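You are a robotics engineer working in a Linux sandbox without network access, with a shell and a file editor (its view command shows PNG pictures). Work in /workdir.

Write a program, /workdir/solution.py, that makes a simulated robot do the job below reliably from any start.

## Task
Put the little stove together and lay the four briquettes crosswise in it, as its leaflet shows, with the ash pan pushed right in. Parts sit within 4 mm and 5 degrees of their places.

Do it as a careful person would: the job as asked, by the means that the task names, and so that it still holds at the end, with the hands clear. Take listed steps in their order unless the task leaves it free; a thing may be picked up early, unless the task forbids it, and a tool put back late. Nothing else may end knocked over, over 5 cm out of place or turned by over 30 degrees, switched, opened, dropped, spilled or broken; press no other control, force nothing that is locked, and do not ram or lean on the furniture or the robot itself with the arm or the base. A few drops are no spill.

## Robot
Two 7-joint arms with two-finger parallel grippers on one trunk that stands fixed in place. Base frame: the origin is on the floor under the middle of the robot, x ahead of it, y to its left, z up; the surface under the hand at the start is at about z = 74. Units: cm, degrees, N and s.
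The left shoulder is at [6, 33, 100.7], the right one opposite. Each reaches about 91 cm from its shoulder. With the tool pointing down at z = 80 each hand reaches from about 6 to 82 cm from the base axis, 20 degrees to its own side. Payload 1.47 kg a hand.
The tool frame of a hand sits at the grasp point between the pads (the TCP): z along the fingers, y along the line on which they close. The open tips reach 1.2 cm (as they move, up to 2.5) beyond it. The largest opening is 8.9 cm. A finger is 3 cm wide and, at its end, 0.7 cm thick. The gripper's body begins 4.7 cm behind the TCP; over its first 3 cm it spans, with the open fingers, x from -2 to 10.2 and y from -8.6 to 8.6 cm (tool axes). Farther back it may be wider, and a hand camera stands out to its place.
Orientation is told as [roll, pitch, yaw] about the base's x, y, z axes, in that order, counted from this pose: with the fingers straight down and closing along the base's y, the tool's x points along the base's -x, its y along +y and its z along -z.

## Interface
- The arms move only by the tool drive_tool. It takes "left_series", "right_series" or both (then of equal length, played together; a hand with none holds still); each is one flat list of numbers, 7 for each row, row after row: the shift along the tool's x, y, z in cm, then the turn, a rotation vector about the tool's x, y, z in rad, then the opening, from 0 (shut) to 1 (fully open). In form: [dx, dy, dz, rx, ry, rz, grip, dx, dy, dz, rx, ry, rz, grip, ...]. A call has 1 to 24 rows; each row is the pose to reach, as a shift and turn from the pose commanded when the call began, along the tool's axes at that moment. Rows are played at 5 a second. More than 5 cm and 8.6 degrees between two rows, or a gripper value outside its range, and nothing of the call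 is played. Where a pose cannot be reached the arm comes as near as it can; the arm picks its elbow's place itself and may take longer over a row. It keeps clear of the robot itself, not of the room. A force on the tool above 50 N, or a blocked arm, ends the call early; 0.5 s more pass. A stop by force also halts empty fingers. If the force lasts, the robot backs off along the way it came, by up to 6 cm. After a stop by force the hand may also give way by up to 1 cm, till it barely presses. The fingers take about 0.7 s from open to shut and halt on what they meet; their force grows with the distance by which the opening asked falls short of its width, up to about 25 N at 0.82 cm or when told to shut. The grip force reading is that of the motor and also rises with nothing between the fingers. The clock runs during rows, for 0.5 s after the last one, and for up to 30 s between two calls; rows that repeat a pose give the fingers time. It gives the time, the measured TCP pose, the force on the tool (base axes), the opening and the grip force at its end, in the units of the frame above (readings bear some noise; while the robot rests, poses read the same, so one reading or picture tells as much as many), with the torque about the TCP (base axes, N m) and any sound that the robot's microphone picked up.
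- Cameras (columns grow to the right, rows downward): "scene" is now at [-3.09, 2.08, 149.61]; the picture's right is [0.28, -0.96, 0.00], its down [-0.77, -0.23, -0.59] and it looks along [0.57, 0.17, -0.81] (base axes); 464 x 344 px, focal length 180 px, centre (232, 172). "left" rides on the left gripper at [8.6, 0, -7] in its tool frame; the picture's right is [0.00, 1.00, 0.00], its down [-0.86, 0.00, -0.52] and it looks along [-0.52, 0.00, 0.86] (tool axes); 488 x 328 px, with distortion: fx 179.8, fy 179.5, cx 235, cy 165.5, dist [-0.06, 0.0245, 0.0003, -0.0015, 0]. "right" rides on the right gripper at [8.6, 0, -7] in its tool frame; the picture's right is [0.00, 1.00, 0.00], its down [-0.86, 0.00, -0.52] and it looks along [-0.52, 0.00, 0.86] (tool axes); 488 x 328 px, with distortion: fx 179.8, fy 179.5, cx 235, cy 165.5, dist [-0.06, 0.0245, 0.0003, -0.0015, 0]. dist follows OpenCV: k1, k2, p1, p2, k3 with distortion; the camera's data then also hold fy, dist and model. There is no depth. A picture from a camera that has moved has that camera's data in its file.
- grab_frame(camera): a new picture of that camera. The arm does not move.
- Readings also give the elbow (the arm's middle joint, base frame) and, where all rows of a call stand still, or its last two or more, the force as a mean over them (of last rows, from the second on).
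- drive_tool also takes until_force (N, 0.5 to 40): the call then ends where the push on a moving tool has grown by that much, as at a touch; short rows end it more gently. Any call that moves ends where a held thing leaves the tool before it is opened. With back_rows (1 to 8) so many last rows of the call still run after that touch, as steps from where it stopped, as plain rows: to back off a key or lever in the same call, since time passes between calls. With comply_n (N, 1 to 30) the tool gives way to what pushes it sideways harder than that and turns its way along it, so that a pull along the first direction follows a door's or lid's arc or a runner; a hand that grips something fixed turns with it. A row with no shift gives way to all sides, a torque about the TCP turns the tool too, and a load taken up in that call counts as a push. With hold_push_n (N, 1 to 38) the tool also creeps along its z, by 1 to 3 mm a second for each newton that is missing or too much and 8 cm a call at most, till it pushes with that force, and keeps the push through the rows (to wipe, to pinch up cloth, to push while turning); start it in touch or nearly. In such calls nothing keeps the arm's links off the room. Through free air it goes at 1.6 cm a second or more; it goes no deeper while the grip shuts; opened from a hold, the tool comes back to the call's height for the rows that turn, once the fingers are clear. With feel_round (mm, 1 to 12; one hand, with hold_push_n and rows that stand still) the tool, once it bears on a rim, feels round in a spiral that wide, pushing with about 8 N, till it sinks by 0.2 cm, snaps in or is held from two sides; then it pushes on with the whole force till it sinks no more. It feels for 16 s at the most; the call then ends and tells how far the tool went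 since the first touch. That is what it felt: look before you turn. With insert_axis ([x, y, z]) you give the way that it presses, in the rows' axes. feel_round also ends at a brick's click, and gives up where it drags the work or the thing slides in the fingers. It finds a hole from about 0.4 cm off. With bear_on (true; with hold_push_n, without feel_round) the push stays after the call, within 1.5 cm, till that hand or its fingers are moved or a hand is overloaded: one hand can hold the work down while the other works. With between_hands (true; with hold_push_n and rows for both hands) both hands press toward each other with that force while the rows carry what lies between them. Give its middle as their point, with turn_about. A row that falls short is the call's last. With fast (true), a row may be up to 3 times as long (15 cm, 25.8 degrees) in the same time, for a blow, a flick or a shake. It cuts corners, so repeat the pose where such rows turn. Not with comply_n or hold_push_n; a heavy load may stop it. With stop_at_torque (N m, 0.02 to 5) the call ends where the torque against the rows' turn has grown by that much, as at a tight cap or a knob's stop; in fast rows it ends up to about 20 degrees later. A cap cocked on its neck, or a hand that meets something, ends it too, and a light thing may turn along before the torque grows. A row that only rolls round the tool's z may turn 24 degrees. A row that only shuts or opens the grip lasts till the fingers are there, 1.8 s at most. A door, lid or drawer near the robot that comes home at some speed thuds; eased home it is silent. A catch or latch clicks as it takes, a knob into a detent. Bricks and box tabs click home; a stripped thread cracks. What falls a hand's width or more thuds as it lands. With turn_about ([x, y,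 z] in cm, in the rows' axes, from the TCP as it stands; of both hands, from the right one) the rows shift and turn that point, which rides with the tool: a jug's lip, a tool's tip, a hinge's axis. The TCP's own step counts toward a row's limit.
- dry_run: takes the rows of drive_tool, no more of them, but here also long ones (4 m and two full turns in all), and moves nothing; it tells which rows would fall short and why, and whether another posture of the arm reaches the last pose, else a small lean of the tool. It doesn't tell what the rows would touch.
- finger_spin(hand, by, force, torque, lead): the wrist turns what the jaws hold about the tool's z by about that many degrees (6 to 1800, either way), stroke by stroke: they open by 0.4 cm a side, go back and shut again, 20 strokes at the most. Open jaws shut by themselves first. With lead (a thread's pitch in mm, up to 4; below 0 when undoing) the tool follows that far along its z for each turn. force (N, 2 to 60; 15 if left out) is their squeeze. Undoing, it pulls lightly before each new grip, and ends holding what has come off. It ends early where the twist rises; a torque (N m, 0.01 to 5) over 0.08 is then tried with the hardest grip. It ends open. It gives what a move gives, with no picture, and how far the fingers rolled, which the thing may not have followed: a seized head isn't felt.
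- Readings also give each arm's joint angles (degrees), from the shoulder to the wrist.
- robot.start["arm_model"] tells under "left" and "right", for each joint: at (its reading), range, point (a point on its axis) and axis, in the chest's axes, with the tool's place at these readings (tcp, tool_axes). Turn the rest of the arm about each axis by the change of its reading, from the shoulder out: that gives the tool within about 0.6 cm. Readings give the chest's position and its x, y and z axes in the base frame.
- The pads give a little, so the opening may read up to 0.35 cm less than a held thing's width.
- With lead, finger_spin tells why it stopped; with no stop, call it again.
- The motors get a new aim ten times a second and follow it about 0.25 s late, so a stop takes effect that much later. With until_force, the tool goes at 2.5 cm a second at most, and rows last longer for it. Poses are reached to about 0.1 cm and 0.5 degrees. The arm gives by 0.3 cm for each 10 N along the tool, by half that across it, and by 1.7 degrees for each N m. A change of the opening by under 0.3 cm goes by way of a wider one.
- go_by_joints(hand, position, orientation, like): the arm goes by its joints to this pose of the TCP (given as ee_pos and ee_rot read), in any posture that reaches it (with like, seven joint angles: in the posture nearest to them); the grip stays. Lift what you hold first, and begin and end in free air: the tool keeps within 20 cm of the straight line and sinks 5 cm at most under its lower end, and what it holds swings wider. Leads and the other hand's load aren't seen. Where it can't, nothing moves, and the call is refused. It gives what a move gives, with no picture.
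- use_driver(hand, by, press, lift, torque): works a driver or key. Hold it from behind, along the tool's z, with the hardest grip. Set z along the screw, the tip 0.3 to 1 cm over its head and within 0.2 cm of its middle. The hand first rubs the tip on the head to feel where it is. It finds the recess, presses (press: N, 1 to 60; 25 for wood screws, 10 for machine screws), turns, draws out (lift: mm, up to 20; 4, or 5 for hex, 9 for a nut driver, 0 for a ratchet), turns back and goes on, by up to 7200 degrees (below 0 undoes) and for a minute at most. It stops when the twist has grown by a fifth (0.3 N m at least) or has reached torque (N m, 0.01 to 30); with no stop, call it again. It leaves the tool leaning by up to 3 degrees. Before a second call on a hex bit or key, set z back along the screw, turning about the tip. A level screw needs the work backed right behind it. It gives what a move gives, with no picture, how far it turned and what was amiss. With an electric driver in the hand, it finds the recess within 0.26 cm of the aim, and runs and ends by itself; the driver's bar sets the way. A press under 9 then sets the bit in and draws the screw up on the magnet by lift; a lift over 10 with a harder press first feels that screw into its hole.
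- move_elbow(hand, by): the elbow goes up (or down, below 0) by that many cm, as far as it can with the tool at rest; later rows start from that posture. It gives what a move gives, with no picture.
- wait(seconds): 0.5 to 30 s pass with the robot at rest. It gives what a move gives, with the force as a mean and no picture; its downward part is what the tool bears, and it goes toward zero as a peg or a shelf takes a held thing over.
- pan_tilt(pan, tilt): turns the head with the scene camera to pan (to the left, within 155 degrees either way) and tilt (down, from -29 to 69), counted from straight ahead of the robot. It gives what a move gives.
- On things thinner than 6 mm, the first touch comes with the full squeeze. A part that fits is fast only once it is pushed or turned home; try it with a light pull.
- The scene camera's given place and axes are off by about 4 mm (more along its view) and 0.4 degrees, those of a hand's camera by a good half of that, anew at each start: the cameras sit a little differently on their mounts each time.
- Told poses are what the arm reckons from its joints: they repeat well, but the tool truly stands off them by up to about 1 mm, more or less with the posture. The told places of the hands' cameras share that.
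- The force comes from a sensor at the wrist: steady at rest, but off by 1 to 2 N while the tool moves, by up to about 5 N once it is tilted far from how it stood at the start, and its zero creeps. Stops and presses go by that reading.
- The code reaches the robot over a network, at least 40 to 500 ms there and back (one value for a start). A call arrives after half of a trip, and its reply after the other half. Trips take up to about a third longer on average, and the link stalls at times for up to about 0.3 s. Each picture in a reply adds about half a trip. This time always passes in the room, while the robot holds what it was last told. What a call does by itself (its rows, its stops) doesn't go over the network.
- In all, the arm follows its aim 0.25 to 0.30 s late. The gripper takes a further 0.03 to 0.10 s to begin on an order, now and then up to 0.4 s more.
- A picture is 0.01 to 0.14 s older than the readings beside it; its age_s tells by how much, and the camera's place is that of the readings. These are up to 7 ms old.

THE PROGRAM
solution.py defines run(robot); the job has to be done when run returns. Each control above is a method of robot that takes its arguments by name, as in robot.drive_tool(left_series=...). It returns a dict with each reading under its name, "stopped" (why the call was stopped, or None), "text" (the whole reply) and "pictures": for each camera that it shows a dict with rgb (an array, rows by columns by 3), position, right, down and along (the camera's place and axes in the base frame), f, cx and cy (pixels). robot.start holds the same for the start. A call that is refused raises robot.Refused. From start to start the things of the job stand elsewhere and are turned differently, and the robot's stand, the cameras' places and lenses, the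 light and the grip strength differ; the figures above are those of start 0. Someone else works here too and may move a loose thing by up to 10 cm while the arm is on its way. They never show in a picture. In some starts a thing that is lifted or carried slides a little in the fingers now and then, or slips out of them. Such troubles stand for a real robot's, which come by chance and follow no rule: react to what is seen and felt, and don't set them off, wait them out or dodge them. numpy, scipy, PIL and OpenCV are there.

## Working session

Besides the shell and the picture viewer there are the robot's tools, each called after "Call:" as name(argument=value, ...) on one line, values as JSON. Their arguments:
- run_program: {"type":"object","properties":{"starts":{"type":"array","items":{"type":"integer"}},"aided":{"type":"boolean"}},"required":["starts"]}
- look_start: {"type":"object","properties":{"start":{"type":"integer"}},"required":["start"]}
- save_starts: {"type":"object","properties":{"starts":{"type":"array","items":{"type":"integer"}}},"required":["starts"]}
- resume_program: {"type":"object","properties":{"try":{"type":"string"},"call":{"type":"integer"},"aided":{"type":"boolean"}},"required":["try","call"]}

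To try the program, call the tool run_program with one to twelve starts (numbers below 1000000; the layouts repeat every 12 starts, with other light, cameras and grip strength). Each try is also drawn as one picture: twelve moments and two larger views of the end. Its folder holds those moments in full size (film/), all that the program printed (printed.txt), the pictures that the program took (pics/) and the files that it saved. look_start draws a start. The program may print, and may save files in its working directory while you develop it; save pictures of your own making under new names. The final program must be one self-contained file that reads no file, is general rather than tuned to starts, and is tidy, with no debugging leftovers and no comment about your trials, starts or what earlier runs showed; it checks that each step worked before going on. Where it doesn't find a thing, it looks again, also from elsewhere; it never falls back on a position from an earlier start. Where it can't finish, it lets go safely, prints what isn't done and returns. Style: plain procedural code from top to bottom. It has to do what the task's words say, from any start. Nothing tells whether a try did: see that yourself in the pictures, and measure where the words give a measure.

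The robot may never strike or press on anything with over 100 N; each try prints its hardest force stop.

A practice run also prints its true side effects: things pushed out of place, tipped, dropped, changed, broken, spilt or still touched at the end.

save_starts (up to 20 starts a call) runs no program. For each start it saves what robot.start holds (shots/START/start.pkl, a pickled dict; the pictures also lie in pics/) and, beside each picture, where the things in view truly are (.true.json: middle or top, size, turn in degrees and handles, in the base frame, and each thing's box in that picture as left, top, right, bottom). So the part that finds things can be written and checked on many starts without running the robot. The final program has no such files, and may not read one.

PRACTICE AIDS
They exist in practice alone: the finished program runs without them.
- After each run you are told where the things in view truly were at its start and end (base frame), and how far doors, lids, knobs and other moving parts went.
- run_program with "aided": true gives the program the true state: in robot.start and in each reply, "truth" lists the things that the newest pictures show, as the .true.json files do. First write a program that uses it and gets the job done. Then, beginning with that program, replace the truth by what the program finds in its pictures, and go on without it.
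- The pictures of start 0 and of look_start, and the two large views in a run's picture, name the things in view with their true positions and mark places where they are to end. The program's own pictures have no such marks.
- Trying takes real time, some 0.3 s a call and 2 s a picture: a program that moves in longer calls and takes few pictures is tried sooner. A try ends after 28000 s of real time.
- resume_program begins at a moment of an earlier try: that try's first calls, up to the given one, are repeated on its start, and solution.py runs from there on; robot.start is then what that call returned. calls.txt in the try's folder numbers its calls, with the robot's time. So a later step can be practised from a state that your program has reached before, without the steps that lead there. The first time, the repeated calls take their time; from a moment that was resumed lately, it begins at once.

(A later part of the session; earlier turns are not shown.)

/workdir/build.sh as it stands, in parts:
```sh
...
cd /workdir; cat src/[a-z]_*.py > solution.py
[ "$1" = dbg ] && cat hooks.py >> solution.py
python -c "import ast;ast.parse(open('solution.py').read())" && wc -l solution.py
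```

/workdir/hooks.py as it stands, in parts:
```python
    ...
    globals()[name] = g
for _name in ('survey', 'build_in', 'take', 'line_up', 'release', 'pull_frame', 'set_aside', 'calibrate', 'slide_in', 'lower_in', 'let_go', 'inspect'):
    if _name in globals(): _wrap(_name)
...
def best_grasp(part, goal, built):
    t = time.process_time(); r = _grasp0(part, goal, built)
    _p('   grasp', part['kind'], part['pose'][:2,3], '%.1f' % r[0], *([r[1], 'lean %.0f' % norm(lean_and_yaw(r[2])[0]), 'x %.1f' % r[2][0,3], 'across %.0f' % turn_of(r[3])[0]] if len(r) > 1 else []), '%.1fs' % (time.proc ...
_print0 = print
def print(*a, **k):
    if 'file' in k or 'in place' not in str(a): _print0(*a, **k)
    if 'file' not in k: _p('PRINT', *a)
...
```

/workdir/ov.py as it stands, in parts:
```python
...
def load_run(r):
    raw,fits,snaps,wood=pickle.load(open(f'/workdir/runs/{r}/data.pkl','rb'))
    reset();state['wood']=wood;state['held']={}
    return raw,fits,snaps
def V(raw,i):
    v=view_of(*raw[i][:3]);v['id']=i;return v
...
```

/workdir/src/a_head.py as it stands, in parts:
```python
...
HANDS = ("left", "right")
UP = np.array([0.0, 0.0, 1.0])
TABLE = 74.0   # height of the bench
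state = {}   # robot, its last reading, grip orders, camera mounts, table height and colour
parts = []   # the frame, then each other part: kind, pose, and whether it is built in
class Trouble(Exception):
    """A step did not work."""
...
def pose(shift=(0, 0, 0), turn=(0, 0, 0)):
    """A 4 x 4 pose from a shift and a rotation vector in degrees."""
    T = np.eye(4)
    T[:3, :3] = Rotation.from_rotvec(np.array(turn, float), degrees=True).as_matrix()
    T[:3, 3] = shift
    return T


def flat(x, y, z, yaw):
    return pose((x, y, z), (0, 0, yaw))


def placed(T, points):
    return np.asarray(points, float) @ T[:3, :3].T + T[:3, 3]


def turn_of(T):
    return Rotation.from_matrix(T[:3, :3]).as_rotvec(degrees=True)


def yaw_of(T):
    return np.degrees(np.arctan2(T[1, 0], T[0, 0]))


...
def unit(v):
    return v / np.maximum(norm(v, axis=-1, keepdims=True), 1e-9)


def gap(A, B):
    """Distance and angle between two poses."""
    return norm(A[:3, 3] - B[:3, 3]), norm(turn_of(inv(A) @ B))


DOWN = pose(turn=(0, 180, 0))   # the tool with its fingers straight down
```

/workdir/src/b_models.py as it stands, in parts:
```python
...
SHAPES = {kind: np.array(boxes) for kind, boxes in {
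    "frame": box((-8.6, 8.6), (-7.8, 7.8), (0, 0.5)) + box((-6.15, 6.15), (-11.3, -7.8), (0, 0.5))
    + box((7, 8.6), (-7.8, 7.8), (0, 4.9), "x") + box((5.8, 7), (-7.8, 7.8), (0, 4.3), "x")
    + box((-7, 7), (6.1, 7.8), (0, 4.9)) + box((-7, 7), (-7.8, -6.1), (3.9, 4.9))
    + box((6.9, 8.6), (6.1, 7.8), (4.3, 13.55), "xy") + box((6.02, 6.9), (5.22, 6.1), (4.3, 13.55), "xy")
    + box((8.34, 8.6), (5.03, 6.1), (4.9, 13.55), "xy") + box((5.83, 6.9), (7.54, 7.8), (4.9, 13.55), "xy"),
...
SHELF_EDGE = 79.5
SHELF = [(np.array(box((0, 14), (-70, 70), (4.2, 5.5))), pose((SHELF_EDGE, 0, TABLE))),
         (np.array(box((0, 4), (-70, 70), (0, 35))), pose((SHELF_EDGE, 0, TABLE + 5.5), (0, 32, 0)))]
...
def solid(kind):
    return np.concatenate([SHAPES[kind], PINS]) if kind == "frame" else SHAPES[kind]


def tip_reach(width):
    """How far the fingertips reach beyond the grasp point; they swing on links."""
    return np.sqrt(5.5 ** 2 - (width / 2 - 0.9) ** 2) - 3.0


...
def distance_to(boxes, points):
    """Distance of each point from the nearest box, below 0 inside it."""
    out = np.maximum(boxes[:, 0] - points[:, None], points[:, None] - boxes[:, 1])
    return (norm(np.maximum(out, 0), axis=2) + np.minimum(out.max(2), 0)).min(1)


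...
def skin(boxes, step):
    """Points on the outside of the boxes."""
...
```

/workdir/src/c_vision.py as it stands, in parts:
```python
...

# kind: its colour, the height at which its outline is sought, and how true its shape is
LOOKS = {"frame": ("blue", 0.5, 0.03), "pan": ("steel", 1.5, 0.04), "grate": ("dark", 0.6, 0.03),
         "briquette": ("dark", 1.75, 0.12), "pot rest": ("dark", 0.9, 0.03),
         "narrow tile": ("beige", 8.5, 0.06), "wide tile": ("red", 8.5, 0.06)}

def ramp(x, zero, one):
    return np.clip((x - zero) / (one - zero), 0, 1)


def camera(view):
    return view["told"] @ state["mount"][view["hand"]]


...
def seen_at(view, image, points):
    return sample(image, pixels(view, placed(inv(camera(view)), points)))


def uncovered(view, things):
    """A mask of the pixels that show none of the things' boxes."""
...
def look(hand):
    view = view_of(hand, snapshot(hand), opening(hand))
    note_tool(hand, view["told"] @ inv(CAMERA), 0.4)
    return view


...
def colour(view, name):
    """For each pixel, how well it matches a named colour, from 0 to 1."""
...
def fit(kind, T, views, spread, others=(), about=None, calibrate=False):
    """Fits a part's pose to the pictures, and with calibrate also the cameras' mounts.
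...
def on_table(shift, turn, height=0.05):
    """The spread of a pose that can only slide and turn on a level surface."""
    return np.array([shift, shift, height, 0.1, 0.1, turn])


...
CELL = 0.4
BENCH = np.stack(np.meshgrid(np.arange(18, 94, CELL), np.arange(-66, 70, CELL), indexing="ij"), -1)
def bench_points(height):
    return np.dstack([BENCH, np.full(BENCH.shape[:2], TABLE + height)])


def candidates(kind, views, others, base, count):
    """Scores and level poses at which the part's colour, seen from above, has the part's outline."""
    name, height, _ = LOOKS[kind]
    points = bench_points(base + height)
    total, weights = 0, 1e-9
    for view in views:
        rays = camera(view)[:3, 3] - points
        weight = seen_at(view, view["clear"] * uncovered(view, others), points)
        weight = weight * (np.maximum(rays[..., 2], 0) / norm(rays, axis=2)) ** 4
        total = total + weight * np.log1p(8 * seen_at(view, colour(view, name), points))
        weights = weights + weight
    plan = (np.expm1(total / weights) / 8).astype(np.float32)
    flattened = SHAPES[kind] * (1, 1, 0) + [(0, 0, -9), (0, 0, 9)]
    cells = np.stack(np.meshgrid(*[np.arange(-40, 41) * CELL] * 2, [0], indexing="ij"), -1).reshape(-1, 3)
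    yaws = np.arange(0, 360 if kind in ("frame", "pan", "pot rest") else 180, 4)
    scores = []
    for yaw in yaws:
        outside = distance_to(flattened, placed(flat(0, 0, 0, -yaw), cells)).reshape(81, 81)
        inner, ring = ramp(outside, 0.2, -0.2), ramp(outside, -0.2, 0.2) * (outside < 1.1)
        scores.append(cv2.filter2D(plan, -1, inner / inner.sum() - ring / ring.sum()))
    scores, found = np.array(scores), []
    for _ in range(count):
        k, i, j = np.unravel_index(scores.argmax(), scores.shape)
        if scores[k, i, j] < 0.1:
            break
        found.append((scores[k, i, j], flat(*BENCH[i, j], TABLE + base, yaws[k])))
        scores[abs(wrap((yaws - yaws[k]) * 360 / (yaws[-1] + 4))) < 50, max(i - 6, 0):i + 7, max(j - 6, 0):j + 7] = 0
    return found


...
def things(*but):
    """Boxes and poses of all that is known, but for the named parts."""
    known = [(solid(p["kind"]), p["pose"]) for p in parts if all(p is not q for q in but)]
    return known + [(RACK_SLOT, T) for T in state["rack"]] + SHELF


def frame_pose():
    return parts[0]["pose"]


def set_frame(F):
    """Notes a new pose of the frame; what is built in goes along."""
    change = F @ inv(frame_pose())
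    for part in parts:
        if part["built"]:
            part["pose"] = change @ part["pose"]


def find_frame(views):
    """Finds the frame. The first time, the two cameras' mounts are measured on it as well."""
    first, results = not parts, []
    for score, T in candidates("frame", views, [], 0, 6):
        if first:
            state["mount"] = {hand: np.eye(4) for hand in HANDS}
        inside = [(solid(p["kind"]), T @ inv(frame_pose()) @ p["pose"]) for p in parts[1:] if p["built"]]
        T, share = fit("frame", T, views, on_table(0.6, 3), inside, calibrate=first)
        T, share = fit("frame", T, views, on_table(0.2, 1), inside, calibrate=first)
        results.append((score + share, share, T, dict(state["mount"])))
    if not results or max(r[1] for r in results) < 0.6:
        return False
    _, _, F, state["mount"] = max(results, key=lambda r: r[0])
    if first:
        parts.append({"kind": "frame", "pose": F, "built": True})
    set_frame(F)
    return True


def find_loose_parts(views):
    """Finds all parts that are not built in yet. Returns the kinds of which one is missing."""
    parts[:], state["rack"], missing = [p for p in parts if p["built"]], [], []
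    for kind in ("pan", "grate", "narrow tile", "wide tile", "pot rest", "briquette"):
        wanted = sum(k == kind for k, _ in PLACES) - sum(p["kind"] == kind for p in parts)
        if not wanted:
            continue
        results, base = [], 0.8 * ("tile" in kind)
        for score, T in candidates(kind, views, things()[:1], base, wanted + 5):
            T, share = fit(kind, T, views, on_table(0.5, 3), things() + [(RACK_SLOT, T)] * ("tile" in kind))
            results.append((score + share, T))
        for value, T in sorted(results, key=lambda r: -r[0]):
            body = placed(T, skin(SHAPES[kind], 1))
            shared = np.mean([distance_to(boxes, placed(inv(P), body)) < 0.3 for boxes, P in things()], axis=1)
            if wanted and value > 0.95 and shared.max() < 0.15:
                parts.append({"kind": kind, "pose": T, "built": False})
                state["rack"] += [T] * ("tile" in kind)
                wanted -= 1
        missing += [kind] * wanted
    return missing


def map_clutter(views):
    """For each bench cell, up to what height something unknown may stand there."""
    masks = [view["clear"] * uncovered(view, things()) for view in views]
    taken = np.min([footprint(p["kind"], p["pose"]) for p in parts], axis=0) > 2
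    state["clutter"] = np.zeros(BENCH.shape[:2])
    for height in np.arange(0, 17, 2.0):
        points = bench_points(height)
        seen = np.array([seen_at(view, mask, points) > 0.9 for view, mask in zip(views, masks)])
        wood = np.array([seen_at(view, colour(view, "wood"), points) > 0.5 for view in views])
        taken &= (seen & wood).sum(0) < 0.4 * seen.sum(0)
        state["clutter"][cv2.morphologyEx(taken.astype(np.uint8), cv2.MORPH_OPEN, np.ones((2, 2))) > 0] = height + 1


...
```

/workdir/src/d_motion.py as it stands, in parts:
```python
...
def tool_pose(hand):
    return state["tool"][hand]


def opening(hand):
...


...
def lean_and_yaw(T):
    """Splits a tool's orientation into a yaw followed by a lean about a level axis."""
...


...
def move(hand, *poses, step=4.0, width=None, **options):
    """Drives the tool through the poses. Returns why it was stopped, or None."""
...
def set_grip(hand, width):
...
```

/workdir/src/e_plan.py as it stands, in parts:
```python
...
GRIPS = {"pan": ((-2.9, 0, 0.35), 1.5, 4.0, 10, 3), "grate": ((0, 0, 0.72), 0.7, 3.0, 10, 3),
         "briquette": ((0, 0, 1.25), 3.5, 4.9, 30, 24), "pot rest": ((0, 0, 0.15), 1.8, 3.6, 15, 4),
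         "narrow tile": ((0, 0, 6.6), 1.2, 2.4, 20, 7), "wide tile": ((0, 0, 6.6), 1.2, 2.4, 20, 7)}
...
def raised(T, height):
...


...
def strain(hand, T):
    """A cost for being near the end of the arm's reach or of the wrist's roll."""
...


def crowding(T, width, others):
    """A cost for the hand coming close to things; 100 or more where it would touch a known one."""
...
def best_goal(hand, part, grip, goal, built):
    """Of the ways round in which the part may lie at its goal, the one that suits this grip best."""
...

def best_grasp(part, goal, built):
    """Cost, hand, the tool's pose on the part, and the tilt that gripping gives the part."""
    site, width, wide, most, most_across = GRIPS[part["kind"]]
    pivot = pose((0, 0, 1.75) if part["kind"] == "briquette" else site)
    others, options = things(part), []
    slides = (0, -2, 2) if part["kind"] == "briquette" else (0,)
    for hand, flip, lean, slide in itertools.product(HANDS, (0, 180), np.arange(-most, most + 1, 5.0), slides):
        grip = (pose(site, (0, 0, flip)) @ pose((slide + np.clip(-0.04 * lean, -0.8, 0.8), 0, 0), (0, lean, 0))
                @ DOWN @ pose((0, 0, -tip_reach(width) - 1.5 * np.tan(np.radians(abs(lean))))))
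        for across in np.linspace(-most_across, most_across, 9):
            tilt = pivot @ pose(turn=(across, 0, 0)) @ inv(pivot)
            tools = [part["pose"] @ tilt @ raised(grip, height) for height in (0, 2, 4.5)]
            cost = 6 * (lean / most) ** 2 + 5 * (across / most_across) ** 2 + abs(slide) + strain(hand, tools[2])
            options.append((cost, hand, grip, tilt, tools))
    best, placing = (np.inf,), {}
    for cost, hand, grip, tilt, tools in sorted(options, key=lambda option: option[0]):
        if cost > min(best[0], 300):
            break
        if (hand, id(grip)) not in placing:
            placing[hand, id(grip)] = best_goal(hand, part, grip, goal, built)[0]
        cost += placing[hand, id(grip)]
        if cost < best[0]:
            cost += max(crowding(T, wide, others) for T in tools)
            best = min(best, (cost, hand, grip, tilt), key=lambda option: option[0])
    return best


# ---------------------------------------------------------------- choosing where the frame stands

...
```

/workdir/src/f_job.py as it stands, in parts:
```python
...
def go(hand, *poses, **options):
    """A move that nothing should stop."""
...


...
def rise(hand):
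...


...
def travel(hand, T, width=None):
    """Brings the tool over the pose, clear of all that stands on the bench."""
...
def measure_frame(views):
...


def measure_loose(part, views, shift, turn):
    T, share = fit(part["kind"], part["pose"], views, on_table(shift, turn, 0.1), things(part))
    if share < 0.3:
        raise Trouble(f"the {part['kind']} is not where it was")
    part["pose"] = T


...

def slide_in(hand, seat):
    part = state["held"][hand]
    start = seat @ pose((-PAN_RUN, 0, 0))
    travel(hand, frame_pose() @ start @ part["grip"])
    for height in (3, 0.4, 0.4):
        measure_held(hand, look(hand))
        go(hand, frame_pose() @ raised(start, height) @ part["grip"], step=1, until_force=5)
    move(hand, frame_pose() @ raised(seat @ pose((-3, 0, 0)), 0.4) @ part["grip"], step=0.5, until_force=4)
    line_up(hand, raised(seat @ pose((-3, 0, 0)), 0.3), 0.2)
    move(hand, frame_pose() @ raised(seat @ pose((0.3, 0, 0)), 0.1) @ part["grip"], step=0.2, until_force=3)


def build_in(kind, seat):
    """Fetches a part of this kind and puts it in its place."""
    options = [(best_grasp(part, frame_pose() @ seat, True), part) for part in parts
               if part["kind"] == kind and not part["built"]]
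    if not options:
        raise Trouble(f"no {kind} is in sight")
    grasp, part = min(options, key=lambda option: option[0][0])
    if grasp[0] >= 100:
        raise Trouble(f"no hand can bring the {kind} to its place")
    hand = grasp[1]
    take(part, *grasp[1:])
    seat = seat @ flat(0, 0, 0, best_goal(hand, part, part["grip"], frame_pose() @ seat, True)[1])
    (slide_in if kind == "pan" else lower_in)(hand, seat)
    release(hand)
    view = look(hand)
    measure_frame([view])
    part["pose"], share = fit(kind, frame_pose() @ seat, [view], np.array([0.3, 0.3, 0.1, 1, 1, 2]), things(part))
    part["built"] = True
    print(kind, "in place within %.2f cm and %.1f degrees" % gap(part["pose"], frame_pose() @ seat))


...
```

```bash
cd /workdir; python - <<'E'
def sub(f,a,b,n=1):
    s=open(f).read(); assert a in s,(f,a); open(f,'w').write(s.replace(a,b) if n==0 else s.replace(a,b,n))
f='src/c_vision.py'
sub(f,'''# kind: its colour, the height at which its outline is sought, and how true its shape is
LOOKS = {"frame": ("blue", 0.5, 0.03), "pan": ("steel", 1.5, 0.04), "grate": ("dark", 0.6, 0.03),
         "briquette": ("dark", 1.75, 0.12), "pot rest": ("dark", 0.9, 0.03),
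         "narrow tile": ("beige", 8.5, 0.06), "wide tile": ("red", 8.5, 0.06)}''','''# kind: its colour, the heights at which its outline is sought, and how true its shape is
LOOKS = {"frame": ("blue", (0.5, 4.9, 13.5), 0.03), "pan": ("steel", (1.5,), 0.04), "grate": ("dark", (0.6,), 0.03),
         "briquette": ("dark", (1.75,), 0.12), "pot rest": ("dark", (0.9,), 0.03),
         "narrow tile": ("beige", (8.5,), 0.06), "wide tile": ("red", (8.5,), 0.06)}''')
s=open(f).read()
a=s.index('def candidates');b=s.index('    for _ in range(count):')
s=s[:a]+'''def seen_from_above(name, views, masks, height):
    """For each bench cell, how well the pictures agree on the colour at that height."""
    points = bench_points(height)
    total, weights = 0, 1e-9
    for view, mask in zip(views, masks):
        rays = camera(view)[:3, 3] - points
        weight = seen_at(view, mask, points) * (np.maximum(rays[..., 2], 0) / norm(rays, axis=2)) ** 4
        total = total + weight * np.log1p(8 * seen_at(view, colour(view, name), points))
        weights = weights + weight
    return (np.expm1(total / weights) / 8).astype(np.float32)


def candidates(kind, views, others, base, count):
    """Scores and level poses at which the part's colour, seen from above, has the part's outline."""
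    name, heights, _ = LOOKS[kind]
    masks = [view["clear"] * uncovered(view, others) for view in views]
    cells = np.stack(np.meshgrid(*[np.arange(-40, 41) * CELL] * 2, [0], indexing="ij"), -1).reshape(-1, 3)
    yaws = np.arange(0, 360 if kind in ("frame", "pan", "pot rest") else 180, 4)
    scores, found = np.zeros((len(yaws), *BENCH.shape[:2])), []
    for height in heights:
        plan = seen_from_above(name, views, masks, base + height)
        flattened = SHAPES[kind][SHAPES[kind][:, 1, 2] > height - 1.4] * (1, 1, 0) + [(0, 0, -9), (0, 0, 9)]
        for score, yaw in zip(scores, yaws):
            outside = distance_to(flattened, placed(flat(0, 0, 0, -yaw), cells)).reshape(81, 81)
            inner, ring = ramp(outside, 0.2, -0.2), ramp(outside, -0.2, 0.2) * (outside < 1.1)
            score += cv2.filter2D(plan, -1, inner / inner.sum() - ring / ring.sum())
'''+s[b:]
a=s.index('def find_frame');b=s.index('def find_loose_parts')
s=s[:a]+'''def find_frame(views):
    """Finds the frame. The first time, the two cameras' mounts are measured on it as well."""
    first, results = not parts, []
    if not first:
        T, share = fit("frame", frame_pose(), views, on_table(0.4, 2), things(parts[0]))
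        if share > 0.72:
            set_frame(T)
            return True
    for score, T in candidates("frame", views, SHELF, 0, 6):
        if first:
            state["mount"] = {hand: np.eye(4) for hand in HANDS}
        inside = [(solid(p["kind"]), T @ inv(frame_pose()) @ p["pose"]) for p in parts[1:] if p["built"]]
        T, share = fit("frame", T, views, on_table(0.6, 3), inside, calibrate=first)
        T, share = fit("frame", T, views, on_table(0.2, 1), inside, calibrate=first)
        results.append((0.5 * score + share, share, T, dict(state["mount"])))
    if not results or max(r[1] for r in results) < 0.6:
        return False
    _, _, F, state["mount"] = max(results, key=lambda r: r[0])
    if first:
        parts.append({"kind": "frame", "pose": F, "built": True})
    set_frame(F)
    return True


'''+s[b:]
s=s.replace('candidates(kind, views, things()[:1], base','candidates(kind, views, things()[:1] + SHELF, base')
open(f,'w').write(s)
E
cat > t14.py <<'E'
from t12 import *
for r in sys.argv[1:]:
    raw,fits,snaps=load_run(r)
    name,n,st,pp=[s for s in snaps if s[0]=='build_in'][-1];state.update(st);parts[:]=pp
    vs=[V(raw,j) for j in range(len(raw)-12,len(raw)-6)]
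    F0=frame_pose();t=time.time()
    c=candidates('frame',vs,SHELF,0,6);print(r,[(round(float(s),2),*np.round((inv(F0)@T)[:2,3],1).tolist(),round(yaw_of(inv(F0)@T))) for s,T in c])
    set_frame(flat(5,5,0,0)@F0)
    print('  ',find_frame(vs),np.round(gap(F0,frame_pose()),2),round(time.time()-t))
E
export OMP_NUM_THREADS=1; cat t7.py | head -30; (python t14.py 012_start0 012_start4 012_start10 012_start8 > o1.txt 2>&1 & python t7.py 0 3 5 8 9 11 > o2.txt 2>&1; wait); cat o1.txt; cut -c1-250 o2.txt
```

```text
from dev import *
import sys
np.set_printoptions(precision=2,suppress=True,linewidth=200)
for s in map(int,sys.argv[1:]):
    V=survey_views(s);TR=truth(s);t=time.time()
    ok=find_frame(V);t1=time.time()-t;m=find_loose_parts(V);map_clutter(V)
    o=''
    for p in parts:
        e=min((sym_err(p['kind'],p['pose'],B) for a,B in TR if a==p['kind']),key=lambda e:norm(e[:2])+abs(e[3])/10)
        o+=' %s %.2f/%.1f'%(p['kind'][:2],norm(e[:2]),e[3])
    print(s,ok,m,o,round(t1),round(time.time()-t))
    pickle.dump((dict(state),list(parts)),open(f'pics/world{s}.pkl','wb'))
012_start0 [(0.83, 0.2, 0.0, -1), (0.75, 0.2, 0.0, 179), (0.57, 62.6, -31.5, 71), (0.45, 0.6, 13.8, 91), (0.45, 0.5, 13.4, -89), (0.43, 62.2, -31.4, -109)]
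   True [0.1  0.11] 12
012_start4 [(0.78, 0.2, 0.1, -1), (0.7, 0.2, 0.1, 179), (0.57, 62.3, -29.0, 75), (0.48, 0.6, 13.7, 91), (0.47, 0.6, 13.7, -89), (0.45, 62.0, -28.9, -105)]
   True [0.06 0.1 ] 11
012_start10 [(0.83, -0.2, -0.1, -2), (0.75, -0.2, -0.1, 178), (0.47, 0.3, -0.0, 98), (0.45, 43.6, -47.9, 170), (0.42, 0.3, -0.0, -82), (0.42, 43.6, -47.9, -10)]
   True [0.02 0.18] 11
012_start8 [(0.88, 0.0, -0.1, 0), (0.79, 0.0, -0.1, 180), (0.54, -0.4, -0.2, -92), (0.49, -0.4, -0.2, 92), (0.47, -14.5, -0.1, 180), (0.46, -14.5, -0.1, 0)]
   True [0.02 0.08] 11
0 True []  fr 0.03/-0.3 pa 0.09/0.3 gr 0.15/0.5 na 0.07/-0.4 na 0.09/0.1 wi 0.01/-0.3 wi 0.16/0.4 po 0.09/-0.3 po 0.04/0.2 br 0.02/-1.5 br 0.10/-0.2 br 0.03/-1.0 br 0.02/-1.4 10 20
3 True []  fr 0.11/-0.0 pa 0.14/-0.1 gr 0.24/-1.1 na 0.08/-0.2 na 0.03/-0.8 wi 0.29/0.8 wi 0.03/-0.8 po 0.18/-0.5 po 0.18/-0.6 br 0.13/1.3 br 0.09/-0.8 br 0.13/0.8 br 0.14/-2.4 10 19
5 True []  fr 0.13/0.5 pa 0.02/0.3 gr 0.19/-0.0 na 0.12/-0.5 na 0.08/-0.3 wi 0.21/-0.2 wi 0.31/-0.4 po 0.11/-0.1 po 0.08/-0.2 br 0.12/-0.7 br 0.19/-1.3 br 0.19/0.4 br 0.12/-1.3 9 19
8 True []  fr 0.11/0.2 pa 0.19/-0.1 gr 0.13/0.2 na 0.13/-0.5 na 0.14/0.1 wi 0.18/-0.0 wi 0.29/0.4 po 0.10/-0.0 po 0.08/-0.5 br 0.16/0.7 br 0.16/-2.0 br 0.13/-2.2 br 0.15/-1.6 8 18
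9 True ['wide tile']  fr 0.10/0.0 pa 0.09/-0.3 gr 0.17/-0.2 na 0.16/-0.4 na 0.09/-0.3 wi 0.20/-1.2 po 0.07/0.3 po 0.18/0.5 br 0.15/-0.1 br 0.10/-1.4 br 0.16/-1.9 br 0.11/0.3 9 18
11 True []  fr 0.15/-0.0 pa 0.11/0.7 gr 0.19/-0.0 na 0.07/0.5 na 0.06/0.3 wi 0.14/0.3 wi 0.11/0.2 po 0.08/-0.2 po 0.12/0.4 br 0.16/-0.4 br 0.11/-1.3 br 0.11/0.2 br 0.17/-0.7 8 17
```

```bash
cd /workdir; python - <<'E'
def sub(f,a,b,n=1):
    s=open(f).read(); assert a in s,(f,a); open(f,'w').write(s.replace(a,b) if n==0 else s.replace(a,b,n))
f='src/c_vision.py'
sub(f,'things()[:1] + SHELF, base','things()[:1], base')
sub(f,'candidates("frame", views, SHELF, 0, 6)','candidates("frame", views, [], 0, 6)')
sub(f,'uncovered(view, things()) for view in views]','uncovered(view, things()[:-len(SHELF)]) for view in views]')
sub(f,'axis=0) > 2\n','axis=0) > 2\n    taken &= BENCH[..., 0] < SHELF_EDGE - 0.5\n')

f='src/e_plan.py'
s=open(f).read()
a=s.index('def best_grasp');b=s.index('# ---------------------------------------------------------------- choosing where')
s=s[:a]+'''def backed_off(T, distance):
    """The tool's pose, drawn back upward in the plane of its fingers."""
    return pose(distance * unit(UP - T[:3, 1] * T[2, 1])) @ T


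def best_grasp(part, goal, built):
    """Cost, hand, the tool's pose on the part as it comes to grip, and once it has gripped."""
    site, width, wide, most, most_across = GRIPS[part["kind"]]
    round_part = part["kind"] == "briquette"
    pivot = pose((0, 0, 1.75) if round_part else site)
    others, options = things(part), []
    for hand, flip, lean, slide in itertools.product(HANDS, (0, 180), np.arange(-most, most + 1, 5.0),
                                                     (0, -2, 2) if round_part else (0,)):
        square = (pose(site, (0, 0, flip)) @ pose((slide + np.clip(-0.04 * lean, -0.8, 0.8), 0, 0), (0, lean, 0))
                  @ DOWN @ pose((0, 0, -tip_reach(width) - 1.5 * np.tan(np.radians(abs(lean))))))
        for across in np.linspace(-most_across, most_across, 9):
            pick = pivot @ pose(turn=(across, 0, 0)) @ inv(pivot) @ square
            tools = [backed_off(part["pose"] @ pick, distance) for distance in (0, 2, 4.5)]
            cost = 6 * (lean / most) ** 2 + 6 * abs(across / most_across) + abs(slide) + strain(hand, tools[2])
            options.append((cost, hand, pick, pick if round_part else square, tools))
    best, placing = (np.inf,), {}
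    for cost, hand, pick, grip, tools in sorted(options, key=lambda option: option[0]):
        if cost > min(best[0], 300):
            break
        cost += max(crowding(T, wide, others) for T in tools)
        if cost < best[0]:
            if (hand, id(grip)) not in placing:
                placing[hand, id(grip)] = best_goal(hand, part, grip, goal, built)[0]
            best = min(best, (cost + placing[hand, id(grip)], hand, pick, grip), key=lambda option: option[0])
    return best


'''+s[b:]
s=s.replace('''"briquette": ((0, 0, 1.25), 3.5, 4.9, 30, 24)''','''"briquette": ((0, 0, 1.25), 3.5, 4.7, 30, 16)''')
open(f,'w').write(s)

f='src/f_job.py'
s=open(f).read()
a=s.index('def measure_loose');b=s.index('def slide_in')
s=s[:a]+'''def measure_loose(part, views):
    """Measures a part that lies loose; the last picture alone has to bear it out."""
    T, share = fit(part["kind"], part["pose"], views, on_table(0.4, 3), things(part))
    if min(share, fit(part["kind"], T, views[-1:], on_table(0.03, 0.2), things(part))[1]) < 0.45:
        raise Trouble(f"the {part['kind']} is not where it was")
    part["pose"] = T


def corners(kind):
    return skin(SHAPES[kind], 30)


def apart(kind, A, B):
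    """How far a part's corners are apart in two poses."""
    return norm(placed(A, corners(kind)) - placed(B, corners(kind)), axis=1).max()


def measure_held(hand, view, afresh=False):
    """Measures how the part sits in the fingers, in which it may have slid."""
    part, tool = state["held"][hand], tool_pose(hand)
    kind, others, start = part["kind"], things(part), tool @ inv(part["taken"])
    if kind == "briquette":
        dark = [(bounds(p["kind"]), p["pose"]) for p in parts if p is not part and LOOKS[p["kind"]][0] == "dark"]
        view = {**view, "clear": view["clear"] * uncovered(view, dark)}
    T, share = fit(kind, start, [view], np.array([0.5, 0.08, 0.4, 0.7, 4, 0.7]), others, about=tool)
    if afresh or apart(kind, T, start) > 0.6:
        part["taken"], start = inv(T) @ tool, T
    T, share = fit(kind, start, [view], np.array([0.1, 0.06, 0.08, 0.5, 0.4, 0.5]), others, about=tool)
    part.update(pose=T, grip=inv(T) @ tool)


# ---------------------------------------------------------------- taking and putting

# Heights over its place at which a part is lined up, how closely, and how far it then has to drop freely
LEVELS = {"grate": ((9.9, 0.1, 8.7), (1.2, 0.08, 0.8)), "briquette": ((1.2, 0.12, 0.6),), "pot rest": ((2.1, 0.08, 1.6),),
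          "narrow tile": ((9.2, 0.07, 1.8),), "wide tile": ((9.2, 0.07, 1.8),)}
NUDGES = [(0, 0), (0, 0), (0.1, 0), (-0.1, 0), (0, 0.12), (0, -0.12), (0.2, 0), (-0.2, 0)]


def take(part, hand, pick, grip):
    kind = part["kind"]
    _, width, wide, _, _ = GRIPS[kind]
    travel(hand, backed_off(part["pose"] @ pick, 4.5), wide)
    views = [look(hand)]
    measure_loose(part, views)
    go(hand, backed_off(part["pose"] @ pick, 4.5), step=3, until_force=8)
    measure_loose(part, views + [look(hand)])
    go(hand, backed_off(part["pose"] @ pick, 3.5), part["pose"] @ pick, step=1, until_force=6)
    set_grip(hand, 0)
    if abs(opening(hand) - width) > 0.5:
        raise Trouble(f"the fingers missed the {kind}")
    part.update(grip=grip, taken=grip, home=part["pose"])
    state["held"][hand] = part
    body = placed(part["pose"], corners(kind))
    back = max(body[:, 0].max() + 0.8 - SHELF_EDGE, 0) * (body[:, 2].max() < TABLE + 4.2)
    go(hand, *[pose(shift) @ state["aim"][hand] for shift in ((0, 0, 0.4), (-back, 0, 0.5), (-back, 0, 3))], step=1)
    rise(hand)
    measure_held(hand, look(hand))


def misfit(part, goal):
    """How far the part's lower corners are from where they would be at the goal, seen from above."""
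    foot = corners(part["kind"])
    foot = foot[foot[:, 2] < 1.2]
    return abs(placed(inv(goal) @ part["pose"], foot) - foot)[:, :2].max()


def line_up(hand, seat, closely, afresh=False):
    """Brings the held part to a pose in the frame, measuring both in the same picture."""
    part = state["held"][hand]
    for _ in range(4):
        go(hand, frame_pose() @ seat @ part["grip"], step=1, until_force=5)
        view = look(hand)
        measure_held(hand, view, afresh)
        measure_frame([view])
        if misfit(part, frame_pose() @ seat) < closely:
            break


def release(hand):
    part = state["held"].pop(hand)
    set_grip(hand, GRIPS[part["kind"]][1] + 0.7)
    go(hand, backed_off(state["aim"][hand], 4.5), step=1.5)


def sink(hand, goal, force):
    """Lowers the held part straight to the goal's height, or until it bears. Returns the height left."""
    part = state["held"][hand]
    stopped = move(hand, raised(state["aim"][hand], goal[2, 3] - part["pose"][2, 3]), step=0.3, until_force=force)
    if stopped and opening(hand) < GRIPS[part["kind"]][1] - 0.5:
        raise Trouble(f"the {part['kind']} slipped out of the fingers")
    return part["pose"][2, 3] - goal[2, 3]


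def has_swung(hand):
    """Whether the held part has caught at one end and swung round in the fingers."""
    part = state["held"][hand]
    view = look(hand)
    T, share = fit(part["kind"], part["pose"], [view], np.array([0.1, 0.08, 0.1, 0.7, 6, 0.7]), things(part),
                   about=tool_pose(hand) @ pose((0, 0, 1.7)))
    return gap(T, part["pose"])[1] > 3


def lower_in(hand, seat):
    part = state["held"][hand]
    kind = part["kind"]
    travel(hand, frame_pose() @ seat @ part["grip"])
    view = look(hand)
    measure_held(hand, view)
    measure_frame([view])
    for height, closely, drop in LEVELS[kind]:
        for attempt, nudge in enumerate(NUDGES):
            line_up(hand, seat @ pose((*nudge, height)), closely, attempt > 0)
            over = state["aim"][hand]
            if sink(hand, frame_pose() @ raised(seat, height - drop), 3) < 0.25 and not ("tile" in kind and has_swung(hand)):
                break
            go(hand, over, step=1)
        else:
            raise Trouble(f"the {kind} catches on its way down")
    if "tile" in kind:
        sink(hand, frame_pose() @ raised(seat, 0.5), 8)
    if sink(hand, frame_pose() @ raised(seat, -0.4), 3) > 0.8:
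        raise Trouble(f"the {kind} does not go down into its place")


'''+s[b:]
s=s.replace('''    part["pose"], share = fit(kind, frame_pose() @ seat, [view], np.array([0.3, 0.3, 0.1, 1, 1, 2]), things(part))
''','''    spread = np.array([0.05 if kind == "briquette" else 0.3, 0.3, 0.1, 1, 1, 2])
    part["pose"], share = fit(kind, part["pose"], [view], spread, things(part))
''')
open(f,'w').write(s)
sub('src/b_models.py','def tip_reach','''def bounds(kind):
    return np.array([[SHAPES[kind][:, 0].min(0), SHAPES[kind][:, 1].max(0)]])


def tip_reach''')
sub('hooks.py',"'across %.0f' % turn_of(r[3])[0]]","'across %.0f' % np.degrees(np.arcsin(r[2][2,1]))]")
sub('hooks.py',"norm(lean_and_yaw(r[2])[0])","np.degrees(np.arcsin(r[2][2,0]))")
sub('hooks.py',"'let_go', 'inspect'","'let_go', 'inspect', 'sink'")
E
./build.sh dbg; OMP_NUM_THREADS=1 python t7.py 9 1| cut -c1-150
```

```text
1349 solution.py
9 True []  fr 0.10/0.0 pa 0.09/-0.3 gr 0.17/-0.2 na 0.16/-0.4 na 0.09/-0.3 wi 0.20/-1.2 wi 0.24/-1.4 po 0.07/0.3 po 0.18/0.5 br 0.15/-0.1 br 0.10/-1.4
1 True []  fr 0.26/0.5 pa 0.15/-0.4 gr 0.16/-0.1 na 0.23/-0.9 na 0.19/-0.9 wi 0.21/-2.2 wi 0.22/-2.3 po 0.25/0.2 po 0.27/0.0 br 0.16/-0.7 br 0.22/-0.3
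```

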